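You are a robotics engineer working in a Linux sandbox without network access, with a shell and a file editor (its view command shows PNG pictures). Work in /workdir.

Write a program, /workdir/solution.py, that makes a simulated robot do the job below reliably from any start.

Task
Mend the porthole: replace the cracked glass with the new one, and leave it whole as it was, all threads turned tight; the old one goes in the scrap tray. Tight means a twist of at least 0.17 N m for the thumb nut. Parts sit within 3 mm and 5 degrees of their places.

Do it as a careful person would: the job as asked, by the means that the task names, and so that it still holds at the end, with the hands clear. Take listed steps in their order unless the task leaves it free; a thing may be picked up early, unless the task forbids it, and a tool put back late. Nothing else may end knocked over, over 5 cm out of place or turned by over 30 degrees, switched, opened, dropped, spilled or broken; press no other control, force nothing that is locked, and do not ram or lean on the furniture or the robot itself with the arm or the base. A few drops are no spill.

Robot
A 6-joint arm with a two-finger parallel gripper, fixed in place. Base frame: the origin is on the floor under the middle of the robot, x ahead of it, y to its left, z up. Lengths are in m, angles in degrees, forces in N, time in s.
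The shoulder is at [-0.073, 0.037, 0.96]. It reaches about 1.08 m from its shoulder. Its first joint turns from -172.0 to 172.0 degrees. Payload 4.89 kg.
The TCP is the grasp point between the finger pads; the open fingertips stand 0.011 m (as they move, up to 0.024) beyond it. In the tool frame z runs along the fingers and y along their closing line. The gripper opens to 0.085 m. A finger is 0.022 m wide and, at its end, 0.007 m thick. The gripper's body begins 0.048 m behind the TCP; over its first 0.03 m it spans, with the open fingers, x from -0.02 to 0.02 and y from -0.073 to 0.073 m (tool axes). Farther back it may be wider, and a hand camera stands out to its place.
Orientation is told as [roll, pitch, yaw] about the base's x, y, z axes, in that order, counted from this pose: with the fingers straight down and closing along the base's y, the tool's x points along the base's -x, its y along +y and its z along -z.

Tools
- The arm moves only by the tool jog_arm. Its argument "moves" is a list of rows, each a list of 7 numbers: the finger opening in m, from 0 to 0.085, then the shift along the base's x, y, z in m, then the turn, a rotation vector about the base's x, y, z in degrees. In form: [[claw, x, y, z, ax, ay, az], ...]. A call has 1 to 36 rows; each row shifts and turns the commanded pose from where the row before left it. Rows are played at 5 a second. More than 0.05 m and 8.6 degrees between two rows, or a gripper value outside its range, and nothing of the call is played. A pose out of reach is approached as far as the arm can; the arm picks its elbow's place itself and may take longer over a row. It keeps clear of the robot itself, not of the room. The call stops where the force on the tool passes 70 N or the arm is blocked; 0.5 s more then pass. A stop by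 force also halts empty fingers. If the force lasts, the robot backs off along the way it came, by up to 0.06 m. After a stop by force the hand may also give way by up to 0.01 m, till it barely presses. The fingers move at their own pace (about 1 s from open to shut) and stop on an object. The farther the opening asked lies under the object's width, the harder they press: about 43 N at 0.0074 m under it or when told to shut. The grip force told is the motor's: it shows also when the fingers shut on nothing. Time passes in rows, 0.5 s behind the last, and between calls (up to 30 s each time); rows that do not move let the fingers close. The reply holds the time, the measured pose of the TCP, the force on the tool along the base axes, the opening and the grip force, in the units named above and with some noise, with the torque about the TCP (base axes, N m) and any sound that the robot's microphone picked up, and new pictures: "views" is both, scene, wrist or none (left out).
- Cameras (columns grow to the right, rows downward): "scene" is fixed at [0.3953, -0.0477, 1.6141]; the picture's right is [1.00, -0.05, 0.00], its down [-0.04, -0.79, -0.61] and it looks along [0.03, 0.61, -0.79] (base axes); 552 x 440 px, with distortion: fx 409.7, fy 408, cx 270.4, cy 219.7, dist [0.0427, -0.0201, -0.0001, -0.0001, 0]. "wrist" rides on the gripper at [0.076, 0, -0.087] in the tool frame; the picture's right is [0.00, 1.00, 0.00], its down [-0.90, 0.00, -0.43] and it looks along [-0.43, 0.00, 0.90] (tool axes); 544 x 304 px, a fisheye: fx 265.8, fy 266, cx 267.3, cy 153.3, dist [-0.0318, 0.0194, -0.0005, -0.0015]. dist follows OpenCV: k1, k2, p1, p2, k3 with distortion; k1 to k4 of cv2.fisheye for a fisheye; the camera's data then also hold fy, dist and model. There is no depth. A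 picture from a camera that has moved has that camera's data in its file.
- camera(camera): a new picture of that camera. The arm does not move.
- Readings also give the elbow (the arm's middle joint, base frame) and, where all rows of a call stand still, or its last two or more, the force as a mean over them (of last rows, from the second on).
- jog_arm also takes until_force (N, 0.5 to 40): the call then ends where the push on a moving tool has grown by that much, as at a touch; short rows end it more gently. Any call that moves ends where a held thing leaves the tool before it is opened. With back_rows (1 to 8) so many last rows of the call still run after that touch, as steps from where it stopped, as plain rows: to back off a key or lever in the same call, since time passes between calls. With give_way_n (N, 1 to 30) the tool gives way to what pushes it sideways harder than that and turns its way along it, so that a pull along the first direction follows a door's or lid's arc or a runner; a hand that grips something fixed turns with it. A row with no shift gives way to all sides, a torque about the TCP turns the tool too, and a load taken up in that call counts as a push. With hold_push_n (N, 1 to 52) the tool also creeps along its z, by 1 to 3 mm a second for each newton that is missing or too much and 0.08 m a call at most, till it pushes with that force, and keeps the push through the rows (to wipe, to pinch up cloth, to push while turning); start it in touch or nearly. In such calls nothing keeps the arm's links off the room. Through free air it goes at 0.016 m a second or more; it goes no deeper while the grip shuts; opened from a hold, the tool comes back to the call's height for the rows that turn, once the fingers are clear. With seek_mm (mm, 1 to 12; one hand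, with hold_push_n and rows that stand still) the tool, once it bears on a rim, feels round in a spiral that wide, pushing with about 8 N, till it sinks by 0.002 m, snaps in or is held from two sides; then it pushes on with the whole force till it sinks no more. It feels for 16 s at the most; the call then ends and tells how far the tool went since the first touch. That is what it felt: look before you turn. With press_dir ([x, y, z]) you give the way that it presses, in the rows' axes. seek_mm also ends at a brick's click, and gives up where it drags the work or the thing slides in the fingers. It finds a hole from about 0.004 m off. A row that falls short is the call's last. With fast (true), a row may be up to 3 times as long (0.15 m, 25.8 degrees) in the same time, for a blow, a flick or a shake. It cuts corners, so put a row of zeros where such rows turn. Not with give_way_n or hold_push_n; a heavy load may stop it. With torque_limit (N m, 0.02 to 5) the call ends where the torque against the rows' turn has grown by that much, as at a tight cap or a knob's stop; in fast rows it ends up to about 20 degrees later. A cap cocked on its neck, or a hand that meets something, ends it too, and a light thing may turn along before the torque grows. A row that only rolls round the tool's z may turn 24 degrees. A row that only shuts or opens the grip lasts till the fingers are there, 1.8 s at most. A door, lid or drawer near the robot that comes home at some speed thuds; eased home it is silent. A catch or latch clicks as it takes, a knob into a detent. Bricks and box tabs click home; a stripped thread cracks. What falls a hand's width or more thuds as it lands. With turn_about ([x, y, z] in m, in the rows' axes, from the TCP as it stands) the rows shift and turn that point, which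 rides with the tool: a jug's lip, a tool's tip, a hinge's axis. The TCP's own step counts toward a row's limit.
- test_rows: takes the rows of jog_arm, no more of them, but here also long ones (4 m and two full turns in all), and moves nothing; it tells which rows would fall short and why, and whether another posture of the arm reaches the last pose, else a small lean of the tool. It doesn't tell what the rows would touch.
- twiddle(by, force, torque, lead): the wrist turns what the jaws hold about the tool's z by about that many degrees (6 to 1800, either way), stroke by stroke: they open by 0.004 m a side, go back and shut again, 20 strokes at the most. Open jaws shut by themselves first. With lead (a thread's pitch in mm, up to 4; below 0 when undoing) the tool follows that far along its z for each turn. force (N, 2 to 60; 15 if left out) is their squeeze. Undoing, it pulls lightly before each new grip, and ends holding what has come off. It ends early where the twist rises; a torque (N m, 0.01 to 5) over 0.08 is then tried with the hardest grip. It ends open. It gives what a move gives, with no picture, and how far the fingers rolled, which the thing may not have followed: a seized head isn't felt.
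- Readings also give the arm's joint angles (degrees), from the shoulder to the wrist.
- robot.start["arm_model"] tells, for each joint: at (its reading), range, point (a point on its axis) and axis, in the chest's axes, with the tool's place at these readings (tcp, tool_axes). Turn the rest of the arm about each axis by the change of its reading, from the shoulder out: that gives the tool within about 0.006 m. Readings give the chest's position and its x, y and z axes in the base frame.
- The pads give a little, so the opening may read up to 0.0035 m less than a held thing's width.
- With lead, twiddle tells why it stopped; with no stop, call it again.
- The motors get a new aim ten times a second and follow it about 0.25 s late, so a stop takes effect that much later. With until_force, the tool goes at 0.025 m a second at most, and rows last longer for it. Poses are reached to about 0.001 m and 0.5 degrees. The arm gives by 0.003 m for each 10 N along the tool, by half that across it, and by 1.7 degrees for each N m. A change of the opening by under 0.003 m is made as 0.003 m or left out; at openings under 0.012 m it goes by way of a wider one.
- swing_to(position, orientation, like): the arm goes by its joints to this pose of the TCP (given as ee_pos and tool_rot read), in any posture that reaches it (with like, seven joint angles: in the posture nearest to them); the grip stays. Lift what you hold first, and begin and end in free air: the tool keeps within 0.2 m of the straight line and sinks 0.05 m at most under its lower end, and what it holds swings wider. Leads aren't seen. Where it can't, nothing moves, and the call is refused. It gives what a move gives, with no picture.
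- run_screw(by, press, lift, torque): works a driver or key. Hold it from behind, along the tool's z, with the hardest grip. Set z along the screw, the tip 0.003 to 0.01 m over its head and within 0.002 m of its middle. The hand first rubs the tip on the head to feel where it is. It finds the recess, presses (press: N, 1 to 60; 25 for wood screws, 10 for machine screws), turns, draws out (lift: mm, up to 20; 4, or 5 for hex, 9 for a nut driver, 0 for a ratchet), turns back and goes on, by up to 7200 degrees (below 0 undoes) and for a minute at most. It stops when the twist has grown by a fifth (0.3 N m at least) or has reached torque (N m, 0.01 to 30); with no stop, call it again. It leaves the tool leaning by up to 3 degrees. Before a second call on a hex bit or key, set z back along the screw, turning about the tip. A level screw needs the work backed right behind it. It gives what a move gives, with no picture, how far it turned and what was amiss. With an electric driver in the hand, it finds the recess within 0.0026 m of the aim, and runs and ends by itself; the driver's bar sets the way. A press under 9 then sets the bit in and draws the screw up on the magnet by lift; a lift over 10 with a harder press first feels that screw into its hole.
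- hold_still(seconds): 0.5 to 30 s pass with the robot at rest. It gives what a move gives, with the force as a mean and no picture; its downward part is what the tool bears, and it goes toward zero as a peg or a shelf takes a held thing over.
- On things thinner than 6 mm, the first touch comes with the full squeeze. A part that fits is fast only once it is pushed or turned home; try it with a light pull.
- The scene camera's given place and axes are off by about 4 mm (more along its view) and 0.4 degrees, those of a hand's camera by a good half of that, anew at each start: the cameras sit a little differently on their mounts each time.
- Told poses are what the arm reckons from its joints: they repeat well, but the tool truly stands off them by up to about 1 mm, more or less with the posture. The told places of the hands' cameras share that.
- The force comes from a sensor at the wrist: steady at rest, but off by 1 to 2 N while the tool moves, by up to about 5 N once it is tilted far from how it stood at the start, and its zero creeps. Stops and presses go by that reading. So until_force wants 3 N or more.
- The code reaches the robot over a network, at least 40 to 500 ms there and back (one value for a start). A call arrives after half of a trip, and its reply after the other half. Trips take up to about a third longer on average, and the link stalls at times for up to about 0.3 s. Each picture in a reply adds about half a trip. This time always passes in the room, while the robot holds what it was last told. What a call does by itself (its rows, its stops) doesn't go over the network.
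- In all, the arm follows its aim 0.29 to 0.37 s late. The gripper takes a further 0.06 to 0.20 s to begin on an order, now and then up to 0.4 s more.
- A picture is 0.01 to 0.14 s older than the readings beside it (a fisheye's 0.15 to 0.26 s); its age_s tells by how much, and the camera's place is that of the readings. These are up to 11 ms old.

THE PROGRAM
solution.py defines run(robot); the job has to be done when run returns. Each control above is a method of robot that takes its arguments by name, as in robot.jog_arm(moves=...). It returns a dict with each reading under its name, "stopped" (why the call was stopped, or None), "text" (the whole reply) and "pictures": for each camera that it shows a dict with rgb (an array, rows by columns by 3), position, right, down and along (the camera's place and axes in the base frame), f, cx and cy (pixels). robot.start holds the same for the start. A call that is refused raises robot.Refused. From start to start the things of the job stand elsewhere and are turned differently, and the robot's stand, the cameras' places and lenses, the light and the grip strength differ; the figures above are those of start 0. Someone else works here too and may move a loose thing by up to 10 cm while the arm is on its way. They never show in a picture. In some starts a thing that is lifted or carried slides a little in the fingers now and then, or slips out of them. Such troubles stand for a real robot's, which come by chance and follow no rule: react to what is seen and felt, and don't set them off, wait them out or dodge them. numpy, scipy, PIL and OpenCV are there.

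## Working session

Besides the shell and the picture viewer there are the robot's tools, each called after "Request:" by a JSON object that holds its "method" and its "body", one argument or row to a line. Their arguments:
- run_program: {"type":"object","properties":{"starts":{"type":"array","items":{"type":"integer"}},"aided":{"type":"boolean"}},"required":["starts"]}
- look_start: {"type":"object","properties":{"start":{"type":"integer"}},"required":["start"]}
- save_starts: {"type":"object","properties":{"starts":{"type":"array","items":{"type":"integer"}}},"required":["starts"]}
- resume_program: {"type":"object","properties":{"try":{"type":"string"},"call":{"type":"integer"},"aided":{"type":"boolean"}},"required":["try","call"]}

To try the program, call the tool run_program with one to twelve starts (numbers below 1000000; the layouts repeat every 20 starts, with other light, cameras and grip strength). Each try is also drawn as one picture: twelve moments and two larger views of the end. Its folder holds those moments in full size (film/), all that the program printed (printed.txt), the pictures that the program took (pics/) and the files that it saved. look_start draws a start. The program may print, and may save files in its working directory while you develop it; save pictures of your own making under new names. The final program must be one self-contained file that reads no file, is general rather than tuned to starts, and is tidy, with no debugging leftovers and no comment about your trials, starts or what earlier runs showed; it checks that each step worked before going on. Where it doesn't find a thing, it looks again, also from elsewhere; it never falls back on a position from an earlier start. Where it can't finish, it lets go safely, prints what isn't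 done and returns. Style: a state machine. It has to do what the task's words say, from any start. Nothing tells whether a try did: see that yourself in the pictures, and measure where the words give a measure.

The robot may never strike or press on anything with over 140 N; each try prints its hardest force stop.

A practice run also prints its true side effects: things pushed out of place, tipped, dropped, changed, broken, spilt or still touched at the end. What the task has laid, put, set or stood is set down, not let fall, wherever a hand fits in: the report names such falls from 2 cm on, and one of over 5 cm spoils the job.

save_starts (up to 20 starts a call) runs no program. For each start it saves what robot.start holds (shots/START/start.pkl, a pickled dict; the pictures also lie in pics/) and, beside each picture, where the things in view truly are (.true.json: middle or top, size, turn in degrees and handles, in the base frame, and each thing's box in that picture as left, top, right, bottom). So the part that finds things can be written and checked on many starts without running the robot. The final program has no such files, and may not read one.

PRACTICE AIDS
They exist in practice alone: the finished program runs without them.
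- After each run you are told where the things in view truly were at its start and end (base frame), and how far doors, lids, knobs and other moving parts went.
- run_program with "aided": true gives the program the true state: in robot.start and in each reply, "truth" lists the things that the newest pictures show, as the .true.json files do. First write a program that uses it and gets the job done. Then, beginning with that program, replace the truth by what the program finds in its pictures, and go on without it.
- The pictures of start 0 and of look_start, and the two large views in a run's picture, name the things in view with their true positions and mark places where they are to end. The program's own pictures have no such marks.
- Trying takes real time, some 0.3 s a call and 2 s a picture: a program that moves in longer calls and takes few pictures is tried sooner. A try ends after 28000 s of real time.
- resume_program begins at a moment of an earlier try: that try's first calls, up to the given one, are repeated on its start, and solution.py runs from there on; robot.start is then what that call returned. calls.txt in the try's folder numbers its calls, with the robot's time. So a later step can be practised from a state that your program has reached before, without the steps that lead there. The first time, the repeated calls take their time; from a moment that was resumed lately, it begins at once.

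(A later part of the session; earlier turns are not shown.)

```bash
cd /workdir && ls && cat build.sh && wc -l src/*.py && cat src/f_job.py
```

```text
base.py
build.sh
cols.py
dev.py
dump.py
e1.py
e2.py
e3.py
e4.py
e5.py
e6.py
e7.py
e8.py
ed.py
hooks.py
inhand.py
pics
probe.py
prog.py
runs
shots
show.py
solution.py
src
src_v15
start0
t1.py
t2.py
t3.py
t4.py
t5.py
t6.py
t7.py
t8.py
t9.py
v
x_a.py
x_drop.py
x_exp.py
x_exp2.py
x_exp3.py
x_exp4.py
x_exp5.py
x_exp6.py
x_exp7.py
x_find.py
x_lib.py
x_nutloop.py
cd /workdir; cat src/*.py > prog.py; cat prog.py hooks.py $1 > solution.py; python3 -c "import ast;ast.parse(open('solution.py').read())"; python3 -m pyflakes prog.py 2>/dev/null; wc -l prog.py
  417 src/a_vision.py
  223 src/b_things.py
  158 src/c_arm.py
  326 src/d_find.py
  262 src/e_hand.py
  349 src/f_job.py
 1735 total


# ---------------------------------------------------------------------------------------------
# Turning the nuts
# ---------------------------------------------------------------------------------------------
THREAD = 6.0        # turns that a nut makes from its seat to the end of the stud's thread
PITCH = 0.001
SHORT = 0.36        # turns short of their seats from which the nuts are tightened by rounds
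TIGHT = 0.17        # twist that the task asks for, in N m
FIRM = 0.30         # twist up to which the nuts are turned
LOOSE_GRIP = 0.033  # opening at which the fingers swing round a nut without touching it


class Spanner:
    """Turns nuts on their studs in strokes of the wrist, and counts the turns."""

    def __init__(self, arm, bench):
        self.arm, self.bench = arm, bench
        self.turns_out = {nut: 0.0 for nut in bench.nuts}
        self.idle = 0.0     # what the wrist reads as twist while the fingers touch nothing

    def hand_at(self, nut):
        """The hand's pose for turning a nut, at the present yaw."""
        place = apply(self.bench.frame.where @ nut.seat, nut.grip) + self.turns_out[nut] * PITCH * UP
        return pose(place, yaw_of(self.arm.aim))

    def go_to(self, nut, wrist):
        """Brings the open fingers round a nut, with the wrist at that angle."""
        arm = self.arm
        arm.opening = LOOSE_GRIP
        arm.move(*self.bench.travel(raised(self.hand_at(nut), 0.024)))
        arm.roll_wrist(wrist)
        if arm.feel(self.hand_at(nut), 6, 0.003):
            raise Mishap("the fingers met something on their way to the %s" % nut.name)
        self.idle += (arm.reading["wrist_torque"][2] - self.idle) / 2

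    def swing_back(self, wrist):
        self.arm.opening = LOOSE_GRIP
        self.arm.play(self.arm.still() + self.arm.roll_rows(self.arm.wrist - wrist))

    def stroke(self, nut, angle, step=ROLL_STEP, **guards):
        """Grips a nut and turns it by an angle (below 0 tightens). Tells whether torque ended that."""
        arm, wrist = self.arm, self.arm.wrist
        rows = []
        if arm.opening != nut.squeeze:
            rows = arm.rows([self.hand_at(nut)], 0.004)
            arm.opening = nut.squeeze
            rows += arm.still()
        stopped = arm.play(rows + arm.roll_rows(angle, step, PITCH * angle / 360), **guards)
        if abs(arm.width - nut.width) > 0.003:
            nut.fitted = False
            raise Mishap("the %s is not on its stud" % nut.name)
        self.turns_out[nut] = float(np.clip(self.turns_out[nut] + (wrist - arm.wrist) / 360, 0, THREAD))
        return stopped

    def comes_off(self):
        """Tries the gripped nut with a light pull."""
        return not self.arm.feel(raised(self.arm.aim, 0.004), 5)

    def let_go(self):
        self.arm.set_fingers(LOOSE_GRIP)
        self.arm.move(raised(self.arm.aim, 0.024))

    def undo(self, nut):
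        """Turns a nut till it comes off; it is then in the fingers."""
        self.go_to(nut, WRIST_LIMIT)
        for _ in range(12):
            self.stroke(nut, self.arm.wrist + WRIST_LIMIT)
            if self.turns_out[nut] > THREAD - 0.8 and self.comes_off():
                self.turns_out[nut] = THREAD
                return
            self.swing_back(WRIST_LIMIT)
        raise Mishap("the %s does not come off" % nut.name)

    def catches(self, nut):
        """Gives a nut on the end of its stud the first strokes. Tells whether it then holds."""
        self.stroke(nut, self.arm.wrist - WRIST_LIMIT, torque_limit=0.2)
        return not self.comes_off()

    def run_down(self, nut):
        """Turns a nut down to a little short of its seat."""
        for _ in range(12):
            if self.is_down(nut):
                return
            self.swing_back(-WRIST_LIMIT)
            angle = min(2 * WRIST_LIMIT, 360 * (self.turns_out[nut] - SHORT))
            self.stroke(nut, -angle, torque_limit=0.3)
        raise Mishap("the %s is stuck on its thread" % nut.name)

    def is_down(self, nut):
        return self.turns_out[nut] < SHORT + 0.03

    def strain(self, nut, angle, limit):
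        """Turns a nut by an angle in small steps, or till it resists with the limit. Tells the
        greatest twist that was felt."""
        way, most = np.sign(angle), 0.0
        for _ in range(int(abs(angle) / 5)):
            self.stroke(nut, 5 * way)
            most = max(most, -way * (self.arm.reading["wrist_torque"][2] - self.idle))
            if most > limit:
                break
        return most

    def tighten(self, nut, angle):
        """Turns a nut on by up to that angle. Tells whether it is then firm."""
        self.go_to(nut, 0)
        twist = self.strain(nut, -angle, FIRM)
        self.let_go()
        return twist > FIRM - 0.04

    def loosen(self, nut, angle):
        self.go_to(nut, 0)
        self.stroke(nut, angle)
        self.let_go()

    def holds(self, nut):
        """Tries whether it takes the asked twist to start a nut back, and then makes it firm."""
        self.go_to(nut, 0)
        back = self.strain(nut, 20, TIGHT + 0.02)
        forth = self.strain(nut, -60, FIRM)
        self.let_go()
        return back > TIGHT and forth > FIRM - 0.04


# ---------------------------------------------------------------------------------------------
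# The job, as a state machine. Each state looks, does one step, checks it and names the next
# state. After a mishap the hand is freed, and the same state starts again from what it then sees.
# ---------------------------------------------------------------------------------------------
TIME_LIMIT = 5000
STEP_LIMIT = 200
STEPS = ("find porthole", "find new glass", "find tray", "remove nuts", "remove guard",
         "remove bezel", "remove gasket", "scrap old glass", "fit new glass", "fit gasket",
         "fit bezel", "fit guard", "fit nuts", "tighten nuts", "test nuts")


def title(state):
    return state.__name__.replace("_", " ")


class Job:
    def __init__(self, robot):
        self.arm = Arm(robot)
        self.bench = Bench(self.arm)
        self.handler = Handler(self.arm, self.bench)
        self.spanner = Spanner(self.arm, self.bench)
        self.mishaps = (Mishap, robot.Refused)
        self.to_remove = list(self.bench.nuts)
        self.pending = None     # the last state that was entered, other than recover

    def run(self, state):
        for _ in range(STEP_LIMIT):
            if state != self.recover:
                self.pending = state
            if state is None or self.arm.reading["time"] > TIME_LIMIT:
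                break
            try:
                state = state()
            except self.mishaps as mishap:
                print("%s: %s" % (title(state), mishap))
                if isinstance(mishap, Dropped):
                    self.handler.part_with()
                state = self.recover
        self.finish()

    def finish(self):
        if self.pending is None:
            print("Done: the porthole has its new glass and is tight; the old glass is in the tray.")
        else:
            print("Not done: " + ", ".join(STEPS[STEPS.index(title(self.pending)):]))
        try:
            self.free_hand()
            self.arm.move(raised(self.arm.aim, max(0.0, TABLE + 0.2 - self.arm.aim[2, 3])))
        except self.mishaps as mishap:
            print("The hand is not clear: %s" % mishap)

    def free_hand(self):
        """Ends with the fingers empty and drawn back; a part in them is set down first."""
        handler = self.handler
        if handler.held is not None:
            try:
                handler.lift()
                handler.park()
                return
            except Dropped:
                handler.part_with()
            except Mishap:
                if handler.held is not None:
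                    self.arm.feel(raised(self.arm.aim, -0.1), 4)
        handler.release()

    def put_aside(self, part):
        """One step towards having a part lie flat beside the frame. Tells whether it does."""
        self.bench.look_at(part)
        if self.bench.lies_aside(part):
            return True
        if isinstance(part, Nut) and part.fitted:
            self.spanner.undo(part)
            self.handler.held, self.handler.grip, part.fitted = part, pose(-np.array(part.grip)), False
            self.handler.lift()
        else:
            self.handler.take(part)
        self.handler.park()
        return False

    def fit(self, part, tolerance):
        """Takes a part that has just been looked at, and sets it on its seat."""
        self.handler.take(part)
        if self.handler.insert(part.seat, tolerance, yaw_of(self.bench.frame.where)) < -0.003:
            raise Mishap("the %s finds nothing to rest on" % part.name)
        self.handler.release()
        self.bench.confirm_seat(part)

    # -- States ----------------------------------------------------------------------------------
    def recover(self):
        self.free_hand()
        if self.bench.surveys:
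            self.bench.check(self.bench.frame)
        return self.pending

    def find_porthole(self):
        self.bench.discover()
        self.bench.calibrate()
        return self.find_new_glass

    def find_new_glass(self):
        self.bench.locate(self.bench.new_glass)
        return self.find_tray

    def find_tray(self):
        if self.bench.tray.where is None:
            self.bench.survey()
        if self.bench.tray.where is None:
            raise Mishap("the scrap tray is not to be found")
        return self.remove_nuts

    def remove_nuts(self):
        if self.put_aside(self.to_remove[0]):
            self.to_remove.pop(0)
        return self.remove_nuts if self.to_remove else self.remove_guard

    def remove_guard(self):
        if self.bench.guard.fitted:
            self.bench.survey()
        return self.remove_bezel if self.put_aside(self.bench.guard) else self.remove_guard

    def remove_bezel(self):
        if not self.put_aside(self.bench.bezel):
            return self.remove_bezel
        self.bench.gasket.fitted = False
        if not self.bench.gasket_clings():
            return self.remove_gasket
        self.bench.gasket.where = None
        return self.scrap_old_glass

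    def remove_gasket(self):
        return self.scrap_old_glass if self.put_aside(self.bench.gasket) else self.remove_gasket

    def scrap_old_glass(self):
        bench, handler = self.bench, self.handler
        glass, tray = bench.old_glass, bench.tray
        bench.check(tray)
        bench.look_at(glass)
        inside = np.linalg.inv(tray.where) @ glass.where
        if np.all(np.abs(inside[:3, 3]) < (0.04, 0.045, 0.012)):
            glass.holder, glass.seat, glass.fitted = tray, inside, True
            return self.fit_new_glass
        handler.take(glass)
        middle = tray.where[:3, 3] + tray.floor * UP
        options = [(50 * inward + abs(pitch) / 8,
                    handler.resting(middle - polar(inward, yaw), yaw, pitch))
                   for yaw in yaw_of(tray.where) + np.arange(0, 360, 90)
                   for inward in (0, 0.012, 0.022) for pitch in (0, -8, -15)]
        handler.set_down(handler.choose(options, glass))
        return self.scrap_old_glass

    def fit_new_glass(self):
        self.bench.look_at(self.bench.new_glass)
        self.fit(self.bench.new_glass, 0.0022)
        return self.fit_bezel if self.bench.gasket.where is None else self.fit_gasket

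    def fit_gasket(self):
        self.bench.look_at(self.bench.gasket)
        self.fit(self.bench.gasket, 0.0025)
        return self.fit_bezel

    def fit_bezel(self):
        bench = self.bench
        if not self.put_aside(bench.bezel):
            return self.fit_bezel
        if not bench.gasket.fitted and not bench.gasket_clings():
            return self.fit_gasket
        self.fit(bench.bezel, 0.003)
        bench.gasket.fitted = True
        return self.fit_guard

    def fit_guard(self):
        self.bench.look_at(self.bench.guard)
        self.fit(self.bench.guard, 0.003)
        return self.fit_nuts

    def fit_nuts(self):
        arm, bench, handler, spanner = self.arm, self.bench, self.handler, self.spanner
        nut = next((nut for nut in bench.nuts if not (nut.fitted and spanner.is_down(nut))), None)
        if nut is None:
            return self.tighten_nuts
        bench.look_at(nut)
        if nut.fitted:
            spanner.go_to(nut, -WRIST_LIMIT)
        elif tilt_of(nut.where) > 1:
            handler.take(nut)
            handler.park()
            return self.fit_nuts
        else:
            handler.take(nut)
            start = raised(nut.seat, THREAD * PITCH)
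            handler.insert(start, 0.0018, arm.heading(apply(bench.frame.where, start[:3, 3])) + 155)
            spanner.turns_out[nut] = THREAD
        if spanner.turns_out[nut] > THREAD - 0.5 and not spanner.catches(nut):
            handler.held, handler.grip, nut.fitted = nut, pose(-np.array(nut.grip)), False
            raise Mishap("the thread of the %s did not catch" % nut.name)
        handler.held, nut.fitted = None, True
        spanner.run_down(nut)
        spanner.let_go()
        bench.check(bench.frame)
        return self.fit_nuts

    def tighten_nuts(self):
        """Goes round and round the nuts, so that the parts under them are not drawn askew."""
        for _ in range(15):
            if all([self.spanner.tighten(nut, 35) for nut in self.bench.nuts]):
                break
            self.bench.check(self.bench.frame)
        return self.test_nuts

    def test_nuts(self):
        """A nut that is only wedged gets room when the others are eased."""
        sound = [nut for nut in self.bench.nuts if self.spanner.holds(nut)]
        if len(sound) == len(self.bench.nuts):
            return None
        self.bench.check(self.bench.frame)
        for nut in sound or self.bench.nuts:
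            self.spanner.loosen(nut, 70)
        print("test nuts: %d of the nuts are tight" % len(sound))
        return self.tighten_nuts


def run(robot):
    job = Job(robot)
    job.run(job.find_porthole)
```

```bash
cd /workdir && cat src/c_arm.py && cat hooks.py
```

```text
# ---------------------------------------------------------------------------------------------
# The arm
# ---------------------------------------------------------------------------------------------
WIDE = 0.085
WRIST_LIMIT = 166
ROLL_STEP = 23.8


class Mishap(Exception):
    """A step went wrong in a way that a new attempt may put right."""


class Dropped(Mishap):
    """The held part left the fingers."""


class Cramped(Mishap):
    """There is no room for the hand."""


def raised(matrix, height):
    return pose((0, 0, height)) @ matrix


def bearing(place):
    return np.degrees(np.arctan2(place[1], place[0]))


def between(start, end, turn, count):
    """Poses that lead in equal steps from start to end while turning so far about the upright."""
    leans = [Rotation.from_matrix((matrix @ pose(yaw=-yaw_of(matrix)))[:3, :3]).as_rotvec()
             for matrix in (start, end)]
    return [nudged(pose(start[:3, 3] + (end - start)[:3, 3] * part, yaw_of(start) + turn * part),
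                   np.r_[0, 0, 0, leans[0] + (leans[1] - leans[0]) * part])
            for part in np.arange(1, count + 1) / count]


def hand_points(opening):
    """Points that fill the fingers, the gripper's body and its camera, in the hand's axes."""
    body = [box((-0.02, 0.02), (-0.073, 0.073), (0.048, 0.078)),
            box((-0.04, 0.04), (-0.06, 0.06), (0.078, 0.14)),
            box((-0.06, 0.06), (-0.06, 0.06), (0.14, 0.3)),
            box((-0.1, -0.04), (-0.03, 0.03), (0.075, 0.11))]
    points = []
    for block in finger_blocks(opening) + body:
        shares = box(*[np.linspace(0, 1, count) for count in (6, 6, 6)])
        weights = np.abs(1 - shares[:, None] - box((0, 1), (0, 1), (0, 1))).prod(-1)
        points.append(weights @ block)
    return np.vstack(points)


class Arm:
    """Moves the hand, and keeps track of its aim, the pose that was last commanded."""

    def __init__(self, robot):
        self.robot = robot
        self.reading = robot.start
        self.opening = WIDE
        self.aim = self.hand
        self.mount = np.linalg.inv(self.hand) @ told_camera(self.reading["pictures"]["wrist"])

    @property
    def hand(self):
        return pose(self.reading["ee_pos"], *self.reading["tool_rot"][::-1])

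    @property
    def wrist(self):
        return self.reading["joint angles"][6]

    @property
    def width(self):
        return self.reading["width"]

    def heading(self, place):
        """The yaw at which the wrist is in the middle of its range when the hand is at a place."""
        return self.reading["joint angles"][0] + wrap(bearing(place) - bearing(self.reading["ee_pos"]))

    def turn_to(self, goal):
        """The turn about the upright that reaches a pose within the wrist's range."""
        now = self.reading["joint angles"][0] - self.wrist
        now += wrap(yaw_of(self.aim) - now)
        middle = self.heading(goal[:3, 3])
        return middle + wrap(yaw_of(goal) - middle) - now

    def rows(self, goals, step, swing=8.3):
        start, turned, path = self.aim, 0.0, [self.aim]
        for goal in goals:
            turn = self.turn_to(goal) - turned
            lean = np.degrees(np.linalg.norm(goal[:3, 2] - start[:3, 2]))
            count = max(np.linalg.norm((goal - start)[:3, 3]) / step, (abs(turn) + 1.2 * lean) / swing)
            path += between(start, goal, turn, max(1, int(np.ceil(count))))
            start, turned = goal, turned + turn
        path = np.array(path)
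        shifts = np.diff(np.round(path[:, :3, 3], 4), axis=0)
        turns = Rotation.from_matrix(path[1:, :3, :3] @ path[:-1, :3, :3].transpose(0, 2, 1))
        return np.c_[np.full(len(shifts), self.opening), shifts, turns.as_rotvec(degrees=True)].tolist()

    def still(self, count=1):
        return [[self.opening, 0, 0, 0, 0, 0, 0]] * count

    def play(self, rows, views="none", **guards):
        """Plays rows, and tells whether a guard on force or torque ended them early."""
        for first in range(0, len(rows), 36):
            last = first + 36 >= len(rows)
            self.reading = self.robot.jog_arm(moves=rows[first:first + 36],
                                              views=views if last else "none", **guards)
            stopped = self.reading["stopped"]
            short = "out of reach" in self.reading["text"]
            for row in rows[first:first + 36]:
                self.aim = nudged(self.aim, np.r_[row[1:4], np.radians(row[4:])])
            if stopped or short:
                self.aim = self.hand
            if stopped and "left the tool" in stopped:
                raise Dropped("the held part slipped out of the fingers")
            if short or (stopped and not guards):
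                raise Mishap("a move fell short: " + (stopped or "out of reach"))
            if stopped:
                return True
        return False

    def trim_aim(self):
        """In free air, what lasts of the gap between aim and hand is an error of the aim."""
        turn = Rotation.from_matrix(self.hand[:3, :3] @ self.aim[:3, :3].T).as_rotvec()
        gap = np.r_[(self.hand - self.aim)[:3, 3], turn]
        self.aim = nudged(self.aim, gap * (1 if np.linalg.norm(gap[:3]) > 0.0015 else 0.3))

    def move(self, *goals, step=0.04):
        self.play(self.rows(goals, step))
        self.trim_aim()

    def feel(self, goal, force, step=0.002):
        """Moves slowly, and tells whether something resisted with that force on the way."""
        return self.play(self.rows([goal], step), until_force=force)

    def reaches(self, *goals):
        rows = self.rows(goals, 0.3, 30)
        return "fall short" not in self.robot.test_rows(moves=rows)["text"]

    def set_fingers(self, opening):
        self.opening = opening
        self.play(self.still())

    def roll_rows(self, angle, step=ROLL_STEP, rise=0.0):
        count = max(1, int(np.ceil(abs(angle) / step)))
        rises = np.diff(np.round(np.linspace(0, rise, count + 1), 4))
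        return [[self.opening, 0, 0, float(up), 0, 0, angle / count] for up in rises]

    def roll_wrist(self, angle):
        """Turns the upright hand on the spot till the wrist joint stands at that angle."""
        self.play(self.roll_rows(self.wrist - angle))

    def look(self, *goals):
        """The wrist camera's view after the hand has come to rest at the last of the goals."""
        self.play((self.rows(goals, 0.04) if goals else []) + self.still(2), views="wrist")
        self.trim_aim()
        return View(self.reading["pictures"]["wrist"], self.hand, self.mount, self.width)


# ---- development hooks (never part of the final program) ----
import pickle as _pk, builtins as _b, traceback as _tb, time as _t, sys as _sys
_LOG = open("log.txt", "w", buffering=1)
_NOTES = []
_ST = {"n": 0, "calls": 0, "truth": [], "t": 0, "seen": {}, "stop": None, "resume": None}
def _log(*a): _b.print(*a, file=_LOG)
def print(*a):
    _log("## t=%.0f" % _ST["t"], *a)
    _NOTES.append("%.0f " % _ST["t"] + " ".join(map(str, a))[:60])
def _f(T): return "[%.1f %.1f %.1f y%.1f t%.1f]" % (*(1000 * T[:3, 3]), yaw_of(T), tilt_of(T)) if T is not None else "None"
def _nuts():
    b = _ST["job"].bench
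    if _ST["job"].pending is None or _ST["job"].pending.__name__ not in ("tighten_nuts", "test_nuts"): return
    ts = [min([t for t in _ST["truth"] if t["name"] == "thumb nut"], key=lambda t: np.linalg.norm(np.array(t["centre"]) - n.where[:3, 3])) for n in b.nuts]
    _log("NUTS", ["%d z%.0f" % (t["yaw"], 1000 * t["centre"][2]) for t in ts], [round(1000 * t["centre"][2]) for t in _ST["truth"] if t["name"] in ("porthole guard", "porthole gasket")], [round(360 * x) for x in _ST["job"].spanner.turns_out.values()])
_ST["nuts"] = _nuts
_CENTRES = np.array([[0.502, 0.466], [0.531, 0.366], [0.573, 0.47], [0.708, 0.563], [0.678, 0.577], [0.473, 0.475], [0.567, 0.465], [0.481, 0.461], [0.722, 0.415], [0.623, 0.471], [0.708, 0.461], [0.533, 0.475], [0.641, 0.427], [0.465, 0.461], [0.626, 0.568], [0.637, 0.472], [0.592, 0.374], [0.616, 0.567], [0.681, 0.416], [0.511, 0.456]])
def _layout(): return int(np.linalg.norm(_CENTRES - _ST["job"].bench.frame.where[:2, 3], axis=1).argmin())
class _Robot:
    def __init__(s, r): s.r = r; s.start = r.start; s.Refused = r.Refused; s.note(r.start)
    def note(s, o):
        for t in o.get("truth") or []:
            if t["name"] == "thumb nut" or "centre" not in t: continue
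            old = _ST["seen"].get(t["name"]); _ST["seen"][t["name"]] = np.array(t["centre"])
            if old is not None and np.linalg.norm(old - t["centre"]) > 0.008 and t["name"] not in ("porthole guard", "porthole bezel", "porthole gasket", "cracked glass") and "plug" not in t["name"]: _log("JUMP", t["name"], old, t["centre"])
    def __getattr__(s, name):
        def call(**kw):
            o = getattr(s.r, name)(**kw); _ST["calls"] += 1
            if "ee_pos" in o:
                _ST["t"] = o["time"]; _ST.setdefault("tz", []).append(round(100 * o["wrist_torque"][2]))
                g = " ".join("%s=%s" % (k, v) for k, v in kw.items() if k not in ("moves", "views"))
                _log("  c%d t=%.1f n=%d %s" % (_ST["calls"], o["time"], len(kw.get("moves", [])), g), o["ee_pos"], o["tool_rot"], "F", o["ft_force"], "Tz", o["wrist_torque"][2], "w", o["width"], o["grip_force"], "q7", o["joint angles"][6], (o["stopped"] or "")[:50], *[l for l in o["text"].split("\n") if "sound" in l or "heard" in l])
            if o.get("pictures"):
                if o.get("truth"): _ST["truth"] = o["truth"]; s.note(o); _ST["nuts"]()
                o["mount"] = _ST["job"].arm.mount
                _pk.dump(o, open("%03d.pkl" % _ST["n"], "wb")); _log("  pic", _ST["n"]); _ST["n"] += 1
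            return o
        return call
_NAMES = {"cracked glass": "cracked glass", "new glass": "glass", "gasket": "porthole gasket", "bezel": "porthole bezel", "guard": "porthole guard", "frame": "porthole frame", "scrap tray": "scrap tray", "board": "porthole parts board"}
def _true(thing, T):
    c = [t for t in _ST["truth"] if t["name"] == _NAMES.get(thing.name, "thumb nut")]
    if not c or T is None: return ""
    def mid(t): return np.array(t["centre"]) - (polar(0.01175, t["yaw"] + 90) if thing.name in ("bezel", "guard") else 0)
    t = min(c, key=lambda t: np.linalg.norm(mid(t) - T[:3, 3]))
    return "err %s tilt %s" % (np.round(1000 * (apply(T, (0, 0, t["size"][2] / 2)) - mid(t)), 1).tolist(), t["tilt"])
def _wrap(cls, name, after):
    f = getattr(cls, name)
    def g(self, *a, **k):
        r = f(self, *a, **k); _log(name.upper(), after(self, r, *a)); return r
    g.__name__ = name; setattr(cls, name, g)
_wrap(Bench, "spot", lambda s, r, th, v, c, rad: "%s r=%.2f %s %.2f %s" % (th.name, rad, _f(r[0]), r[1], _true(th, r[0])))
_wrap(Bench, "candidates", lambda s, r, p, v, c, rad: "%s r=%.2f " % (p.name, rad) + " ".join("%s %.2f" % (_f(w), a) for w, a in r[:3]))
_wrap(Bench, "locate", lambda s, r, p: "%s %s %s" % (p.name, _f(p.where), _true(p, p.where)))
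_wrap(Bench, "calibrate", lambda s, r: "%s %s %s" % (np.round(s.arm.mount[:3, 3] * 1000, 1), _f(s.frame.where), _true(s.frame, s.frame.where)))
_wrap(Bench, "survey", lambda s, r: _pk.dump((s.spots[0, 0], s.bare, s.unknown), open("map%d.pk" % s.surveys, "wb")))
_wrap(Handler, "lower", lambda s, r, g, b: "%s %.1f" % (s.held.name, 1000 * r))
_wrap(Handler, "choose", lambda s, r, *a: _f(r))
def _sight(self, view, f=Handler.sight_grip):
    a = self.grip; f(self, view)
    _log("SIGHT_GRIP", self.held.name, _f(a), _true(self.held, view.hand @ a), "->", _f(self.grip), _true(self.held, view.hand @ self.grip))
Handler.sight_grip = _sight
_wrap(Handler, "drag", lambda s, r, p: p.name)
_wrap(Bench, "changes", lambda s, r: "")
def _strain(self, nut, angle, limit, f=Spanner.strain):
    _ST["tz"] = []; r = f(self, nut, angle, limit)
    _log("STRAIN", nut.name, angle, "idle %.2f most %.2f:" % (self.idle, r), *_ST["tz"]); return r
Spanner.strain = _strain
TIME_LIMIT = 2100
def _snapshot(job, name):
    b = job.bench; things = [b.frame, b.tray, b.board, *b.parts]
    return dict(state=name, where=[t.where for t in things], parts=[(p.fitted, p.seat, p.holder is b.tray) for p in b.parts], mount=job.arm.mount, aim=job.arm.aim, opening=job.arm.opening,
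                maps=(b.spots, b.bare, b.unknown, b.surveys), turns=[job.spanner.turns_out[n] for n in b.nuts], left=len(job.to_remove))
def _restore(job, d):
    b = job.bench
    for t, w in zip([b.frame, b.tray, b.board, *b.parts], d["where"]): t.where = w
    for p, (f, s, h) in zip(b.parts, d["parts"]): p.fitted, p.seat, p.holder = f, s, b.tray if h else b.frame
    job.arm.mount, job.arm.aim, job.arm.opening = d["mount"], d["aim"], d["opening"]
    b.spots, b.bare, b.unknown, b.surveys = d["maps"]
    for n, t in zip(b.nuts, d["turns"]): job.spanner.turns_out[n] = t
    job.to_remove = job.to_remove[3 - d["left"]:]
    return getattr(job, d["state"])
def _state(name):
    f = getattr(Job, name)
    def g(self):
        _log("== STATE", name, "t=%.0f call %d" % (_ST["t"], _ST["calls"]))
        if name != "recover" and _ST["calls"]: _pk.dump(_snapshot(self, name), open("state%d.pk" % _ST["calls"], "wb"))
        if name == _ST["stop"]: return None
        return f(self)
    g.__name__ = name; setattr(Job, name, g)
for _n in [n for n in vars(Job) if n.startswith(("find_", "remove_", "scrap_", "fit_", "tighten_", "test_", "recover"))]: _state(_n)
def run(robot):
    if _ST["resume"]: robot.start["pictures"] = _pk.load(open(_ST["resume"].rsplit("/", 1)[0] + "/001.pkl", "rb"))["pictures"]
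    job = _ST["job"] = Job(_Robot(robot))
    try: job.run(_restore(job, _pk.load(open(_ST["resume"], "rb"))) if _ST["resume"] else job.find_porthole)
    except Exception: _log(_tb.format_exc()); _NOTES.append(_tb.format_exc()[-400:])
    _b.print("cpu %.0f" % _t.process_time(), len(_NOTES), "notes;", _NOTES[-1])
```

```bash
cd /workdir && cat src/d_find.py
```

```text
# ---------------------------------------------------------------------------------------------
# Knowing where things are
# ---------------------------------------------------------------------------------------------
HOVER = 0.12        # height of the TCP over the table at which the fingers clear the porthole
LIKELY = 0.42       # agreement below which a find is no find
CELL = 0.004        # step of the map of the table
LOOM = 2.2          # how steeply an unknown thing is taken to rise from its outline
ALL_ROUND = (-135, -45, 45, 135)


def pulled_in(place, limit):
    """The place, brought nearer to the robot if it lies beyond that distance."""
    scale = min(1.0, limit / np.linalg.norm(place[:2]))
    return np.array([place[0] * scale, place[1] * scale, place[2]])


def depth_inside(region):
    """For each cell of the table's map, how far it lies inside a region."""
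    padded = np.pad(region, 1).astype(np.uint8)
    return CELL * cv2.distanceTransform(padded, cv2.DIST_L2, 5)[1:-1, 1:-1]


def turned_like(where, model, folds):
    """Of the poses in which a thing looks the same, the one that is nearest to a model pose."""
    if not folds:
        axis = where[:3, 2]
        return pose(where[:3, 3], bearing(axis) if abs(axis[2]) < 0.9999 else 0, tilt_of(where))
    options = [where @ pose(yaw=360 * i / folds) for i in range(folds)]
    return max(options, key=lambda option: option[:3, 0] @ model[:3, 0])


class Bench:
    """The things on the table, and the ways of finding them with the cameras."""

    def __init__(self, arm):
        self.arm = arm
        self.frame, self.tray, self.board = Frame("frame"), Tray("scrap tray"), Board("board")
        frame = self.frame
        self.old_glass = Glass("cracked glass", frame, pose((0, 0, 0.028)))
        self.new_glass = Glass("new glass", frame, self.old_glass.seat, fitted=False)
        self.gasket = Gasket("gasket", frame, pose((0, 0, 0.039)))
        self.bezel = Bezel("bezel", frame, pose((0, 0, 0.047)))
        self.guard = Guard("guard", frame, pose((0, 0, 0.056)))
        self.nuts = [Nut(name + " nut", frame, pose(polar(STUD_CIRCLE, 120 * i, 0.06)))
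                     for i, name in enumerate(("first", "second", "third"))]
        self.parts = [self.old_glass, self.new_glass, self.gasket, self.bezel, self.guard, *self.nuts]
        self.spots = self.bare = self.unknown = None
        self.surveys = 0
        self.album = []     # views of the frame with nothing astray on it, and the hand's poses

    def relief(self, *without):
        things = [self.frame, self.tray, self.board, *self.parts]
        return Relief([thing for thing in things if thing not in without])

    def place(self, thing, where):
        thing.where = where
        for part in self.parts:
            if part.fitted and part.holder is thing:
                part.where = where @ part.seat

    def travel(self, goal):
        """The poses by which the empty hand gets to a goal over the top of everything."""
        aim = self.arm.aim
        if apart(aim, goal) < 0.004 and abs(self.arm.turn_to(goal)) < 3:
            return [goal]
        ends = [raised(end, max(0.0, TABLE + HOVER - end[2, 3])) for end in (aim, goal)]
        return [*[end for end, own in zip(ends, (aim, goal)) if end[2, 3] > own[2, 3]], goal]

    def headroom(self, points):
        """How far points are above the things on the table that are no part of the job."""
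        if self.unknown is None:
            return points[..., 2] - TABLE
        cells = np.round((points[..., :2] - self.spots[0, 0, :2]) / CELL).astype(int)
        cells = np.clip(cells, 0, len(self.unknown) - 1)
        return points[..., 2] - self.unknown[cells[..., 1], cells[..., 0]]

    def view_from(self, place, yaw, pitch=0.0):
        limit = 0.92 - 0.3 * max(0.0, place[2] - 0.9) - 0.004 * pitch
        hand = pose(pulled_in(place, limit), yaw, pitch)
        hand = raised(hand, max(0.0, -self.headroom(apply(hand, hand_points(WIDE))).min()))
        return self.arm.look(*self.travel(hand))

    def views_of(self, place, height, turns):
        """Views from over a place, with the camera swung round it by each of the turns."""
        self.arm.opening = WIDE
        spot = np.r_[place[:2], max(TABLE + HOVER - 0.02, place[2] + height)]
        middle = self.arm.heading(spot)
        turns = sorted(turns, reverse=bool(self.arm.wrist < 0))
        return [self.view_from(spot, middle + turn) for turn in turns]

    def overviews(self, centre):
        """Three views from high up along the table, from a little elsewhere each time."""
        self.arm.opening = WIDE
        middle = np.r_[centre[:2], TABLE + 0.28] - polar(0.03, 137.5 * self.surveys)
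        self.surveys += 1
        sides = sorted((-0.2, 0.0, 0.2), reverse=bool(self.arm.aim[1, 3] > centre[1]))
        return [self.view_from(middle + (0, side, 0), 0, 18) for side in sides]

    def spot(self, thing, views, centre, radius):
        """The best fit of the frame, the tray or the board within a radius of a centre."""
        seeds = strewn(centre, radius, int(3000 + 150000 * radius ** 2))
        where, score = search(thing.marks, seeds, views, 2 * LEVEL)[0]
        if thing.where is not None:
            where = turned_like(where, thing.where, 4 if thing is self.frame else thing.folds)
        return where, score

    def follow(self, thing, views, least=0.0):
        """Finds the frame, the tray or the board anew in views of its place, and tells whether
        that worked. A shift of less than least is put down to the views."""
        for radius in (0.01, 0.14):
            where, score = self.spot(thing, views, thing.where[:3, 3], radius)
            if score > LIKELY:
                if apart(where, thing.where) >= least:
                    self.place(thing, where)
                return True
        return False

    def check(self, thing):
        """Looks where the frame or the tray stands now."""
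        self.arm.opening = WIDE
        for _ in range(3):
            before = thing.where
            height = HOVER if thing is self.frame else 0.17
            yaw = yaw_of(before) if thing is self.frame else self.arm.heading(before[:3, 3])
            view = self.view_from(before[:3, 3] + height * UP, yaw)
            if not self.follow(thing, [view]):
                self.survey()
            elif apart(before, thing.where) < 0.01:
                return
        raise Mishap("the %s is not to be found" % thing.name)

    def discover(self):
        """Finds the frame roughly: in the scene picture, else by looking round with the hand."""
        centre = np.array([0.5, 0.2, TABLE])
        scene = View(self.arm.robot.camera(camera="scene")["pictures"]["scene"])
        where, score = self.spot(self.frame, [scene], centre, 0.7)
        for angle in (35, 70, 0, -35, -70):
            if score > LIKELY:
                break
            place = polar(0.7, angle, TABLE + 0.3)
            where, score = self.spot(self.frame, [self.view_from(place, angle, 18)], place, 0.35)
        if score <= LIKELY:
            raise Mishap("the porthole is not to be found")
        self.place(self.frame, where)

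    def calibrate(self):
        """Views the whole porthole from four sides. That tells which way it faces, and how the
        wrist camera really sits on the hand."""
        place = self.frame.where[:3, 3]
        far = self.views_of(place, 0.2, (0,))
        where, score = search(Frame.marks, strewn(place, 0.03, 5000), far, LEVEL + UPRIGHT)[0]
        if score < LIKELY:
            raise Mishap("the porthole is not where it seemed to be")
        self.arm.mount = raised(self.arm.mount, TABLE - where[2, 3])
        self.place(self.frame, raised(where, TABLE - where[2, 3]))
        views = far + self.views_of(self.frame.where[:3, 3], HOVER, ALL_ROUND)
        spreads = np.r_[[0.003] * 3, [0.006] * 3, 0.003, 0.003, 0.03]

        def fitted(marks, start):
            def place(x):
                for view in views:
                    view.camera = view.hand @ nudged(self.arm.mount, x[:6])
                return nudged(start, np.r_[x[6:8], 0, 0, 0, x[8]])
            x = adjust(marks, place, views, spreads, (7, 6, 5, 4, 3, 2, 2, 1.5, 1.5))
            return place(x), nudged(self.arm.mount, x[:6])

        where = fitted(Frame.marks, self.frame.where)[0]
        holes = Frame.assembled[Frame.assembled[:, 12] == HOLE]
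        where = max((where @ pose(yaw=90 * i) for i in range(4)),
                    key=lambda option: agreement(holes, option, views))
        where, mount = fitted(Frame.assembled, where)
        if min(agreement(marks, where, views) for marks in (Frame.marks, holes)) < LIKELY:
            raise Mishap("the views of the porthole do not agree")
        self.arm.mount = mount
        self.place(self.frame, where)
        self.remember(views[1:])

    def remember(self, views):
        self.album = [(view, np.linalg.inv(self.frame.where) @ view.hand) for view in views]

    def changes(self):
        """Views that show only what is new on the frame; brass is hard to make out on brass."""
        self.arm.opening = WIDE
        return [self.arm.look(*self.travel(self.frame.where @ hand)).against(earlier)
                for earlier, hand in self.album]

    def survey(self):
        """Looks over the table for the frame, the tray, the board and the bare cloth between."""
        centre = self.frame.where[:3, 3]
        views = self.overviews(centre)
        for thing in (self.frame, self.tray, self.board):
            if thing.where is None or not self.follow(thing, views):
                where, score = self.spot(thing, views, centre, 0.45)
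                if score > LIKELY:
                    self.place(thing, where)
        steps = np.arange(-0.44, 0.44, CELL)
        self.spots = np.dstack(np.meshgrid(centre[0] + steps, centre[1] + steps, TABLE))
        green = [np.nan_to_num(view.share(GREEN, self.spots)) for view in views]
        self.bare = cv2.medianBlur((np.max(green, axis=0) > 0.5).astype(np.uint8), 3) > 0
        known = self.bare | (self.relief().height(self.spots) > TABLE + 0.001)
        self.unknown = TABLE + np.minimum(LOOM * depth_inside(~known), 0.24)
        return views

    def free_spots(self, part, room):
        """Places on the bare table with that much room round them, nearest to the part first."""
        free = self.bare & (self.relief(part).height(self.spots) < TABLE + 0.001)
        roomy = (depth_inside(free) > room) & (np.linalg.norm(self.spots[..., :2], axis=2) < 0.88)
        spots = self.spots[::2, ::2][roomy[::2, ::2]]
        return spots[np.argsort(np.linalg.norm(spots - part.where[:3, 3], axis=1))]

    def candidates(self, part, views, centre, radius):
        """Fits of a loose part within a radius of a centre, best first. It has to rest on
        something, and cannot be where something else is."""
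        relief = self.relief(part)
        twins = [other.where[:3, 3] for other in self.parts if type(other) is type(part)
                 and other is not part and other.where is not None]

        def plausible(poses):
            corners, places = placed(part.corners, poses), poses[:, :3, 3]
            possible = ((corners[..., 2].min(1) > TABLE - 0.004)
                        & (np.linalg.norm(places[:, :2] - centre[:2], axis=1) < radius + 0.01)
                        & (poses[:, 2, 2] >= np.cos(np.radians(part.steepest + 0.1)) - 1e-3)
                        & ~relief.inside(placed(part.core, poses)).any(1))
            for twin in twins:
                possible &= np.linalg.norm(places - twin, axis=1) > 0.9 * part.radius
            afloat = np.maximum(relief.clearance(corners) - part.belly - 0.004, 0)
            strange = self.headroom(places) < -0.05
            return possible * np.where(strange, 0.6, 1) / (1 + (afloat / 0.01) ** 2)

        seeds = fallen(part, centre, radius, int(min(20000 + 3e6 * radius ** 2, 90000)), relief)
        if part.where is not None:
            seeds = np.vstack([seeds, scattered(part.where[None], 500, FREE)])
        found = search(part.marks, seeds, views, FREE, plausible, 0.005 + radius / 10)
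        fits = [self.levelled(part, fit, views, relief) for fit in found]
        fits = [(where, score * plausible(where[None])[0]) for where, score in fits]
        return sorted(fits, key=lambda fit: -fit[1])

    @staticmethod
    def levelled(part, fit, views, relief):
        """The fit with the part lying flat, unless the views speak for a tilt. On even ground a
        nut cannot lean just a little."""
        where, score = fit
        middle = part.corners.mean(0)
        flat = pose(yaw=yaw_of(where)) if where[2, 2] > 0 else pose(pitch=180)
        flat[:3, 3] = apply(where, middle) - flat[:3, :3] @ middle
        flat, flat_score = refine(part.marks, flat, views, FREE * (1, 1, 1, 1e-3, 1e-3, 1))
        even = np.ptp(relief.height(apply(flat, part.corners))) < 0.002
        doubt = 0.25 if isinstance(part, Nut) and even and abs(where[2, 2]) > 0.9 else 0.05
        return (flat, flat_score) if flat_score > score - doubt else fit

    def examine(self, part, place):
        """The best fit of a part in close views of a place."""
        fit = self.candidates(part, self.views_of(place, 0.1, (-50, 50)), place, 0.035)[0]
        found = fit[0][:3, 3]
        if fit[1] > LIKELY and np.linalg.norm((found - place)[:2]) > 0.02:
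            fit = self.candidates(part, self.views_of(found, 0.1, (-50, 50)), found, 0.02)[0]
        return fit

    def sightings(self, part):
        """Fits of a loose part in a widening search: where it was last, on the frame, round the
        last place, and anywhere on the table."""
        middle, tried = self.frame.where[:3, 3], []

        def closer_looks(fits):
            for place in (where[:3, 3] for where, _ in fits):
                if all(np.linalg.norm(place - other) > 0.015 for other in tried):
                    tried.append(place)
                    yield self.examine(part, place)

        if part.where is not None:
            last = part.where[:3, 3]
            yield self.examine(part, last)
            if isinstance(part, Nut) and apart(part.where, self.frame.where) < 0.15:
                where, score = self.candidates(part, self.changes(), middle, 0.11)[0]
                yield where, score / 0.6
            views = self.views_of(last, 0.19, (-90, 0, 90))
            yield from closer_looks(self.candidates(part, views, last, 0.16)[:4])
        yield from closer_looks(self.candidates(part, self.survey(), middle, 0.42))

    def locate(self, part):
        """Searches for a loose part till it is found for sure, or takes the best likely find."""
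        where, best = None, 0.0
        for fit in self.sightings(part):
            if fit[1] > best:
                where, best = fit
            if best > part.sure:
                break
        if best < part.sure - 0.18:
            raise Mishap("the %s is not to be found" % part.name)
        part.where = turned_like(where, part.where, part.folds)

    def look_at(self, part):
        """Brings the part's place up to date. A loose nut may turn out to be on its stud."""
        if part.fitted:
            self.check(part.holder)
            return
        self.locate(part)
        if isinstance(part, Nut):
            off = np.linalg.inv(self.frame.where @ part.seat) @ part.where
            part.fitted = bool(np.linalg.norm(off[:2, 3]) < 0.003 and -0.003 < off[2, 3] < 0.012
                               and tilt_of(off) < 12)

    def lies_aside(self, part):
        """Whether the part lies flat, neither on the frame nor in the tray."""
        ground = Relief([self.frame, self.tray]).height(part.where[:3, 3])
        return not part.fitted and tilt_of(part.where) < 5 and ground < TABLE + 0.001

    def gasket_clings(self):
        """Whether the bezel, lying flat, has the gasket under it."""
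        place = self.bezel.where[:3, 3]
        return place[2] - self.relief(self.bezel, self.gasket).highest(place, 0.025) > Bezel.belly / 2

    def confirm_seat(self, part):
        """Checks by sight that a part that was just set on the frame sits in its seat."""
        views = self.views_of(self.frame.where[:3, 3], HOVER, ALL_ROUND)
        if not self.follow(self.frame, views):
            raise Mishap("the frame is not where it was")
        seat = self.frame.where @ part.seat
        where, score = refine(part.marks, seat, views, FREE)
        off = np.linalg.inv(seat) @ where
        if score < LIKELY or np.linalg.norm(off[:3, 3]) > 0.003 or tilt_of(off) > 4:
            raise Mishap("the %s does not sit right" % part.name)
        part.fitted, part.where = True, seat
        self.remember(views)
```

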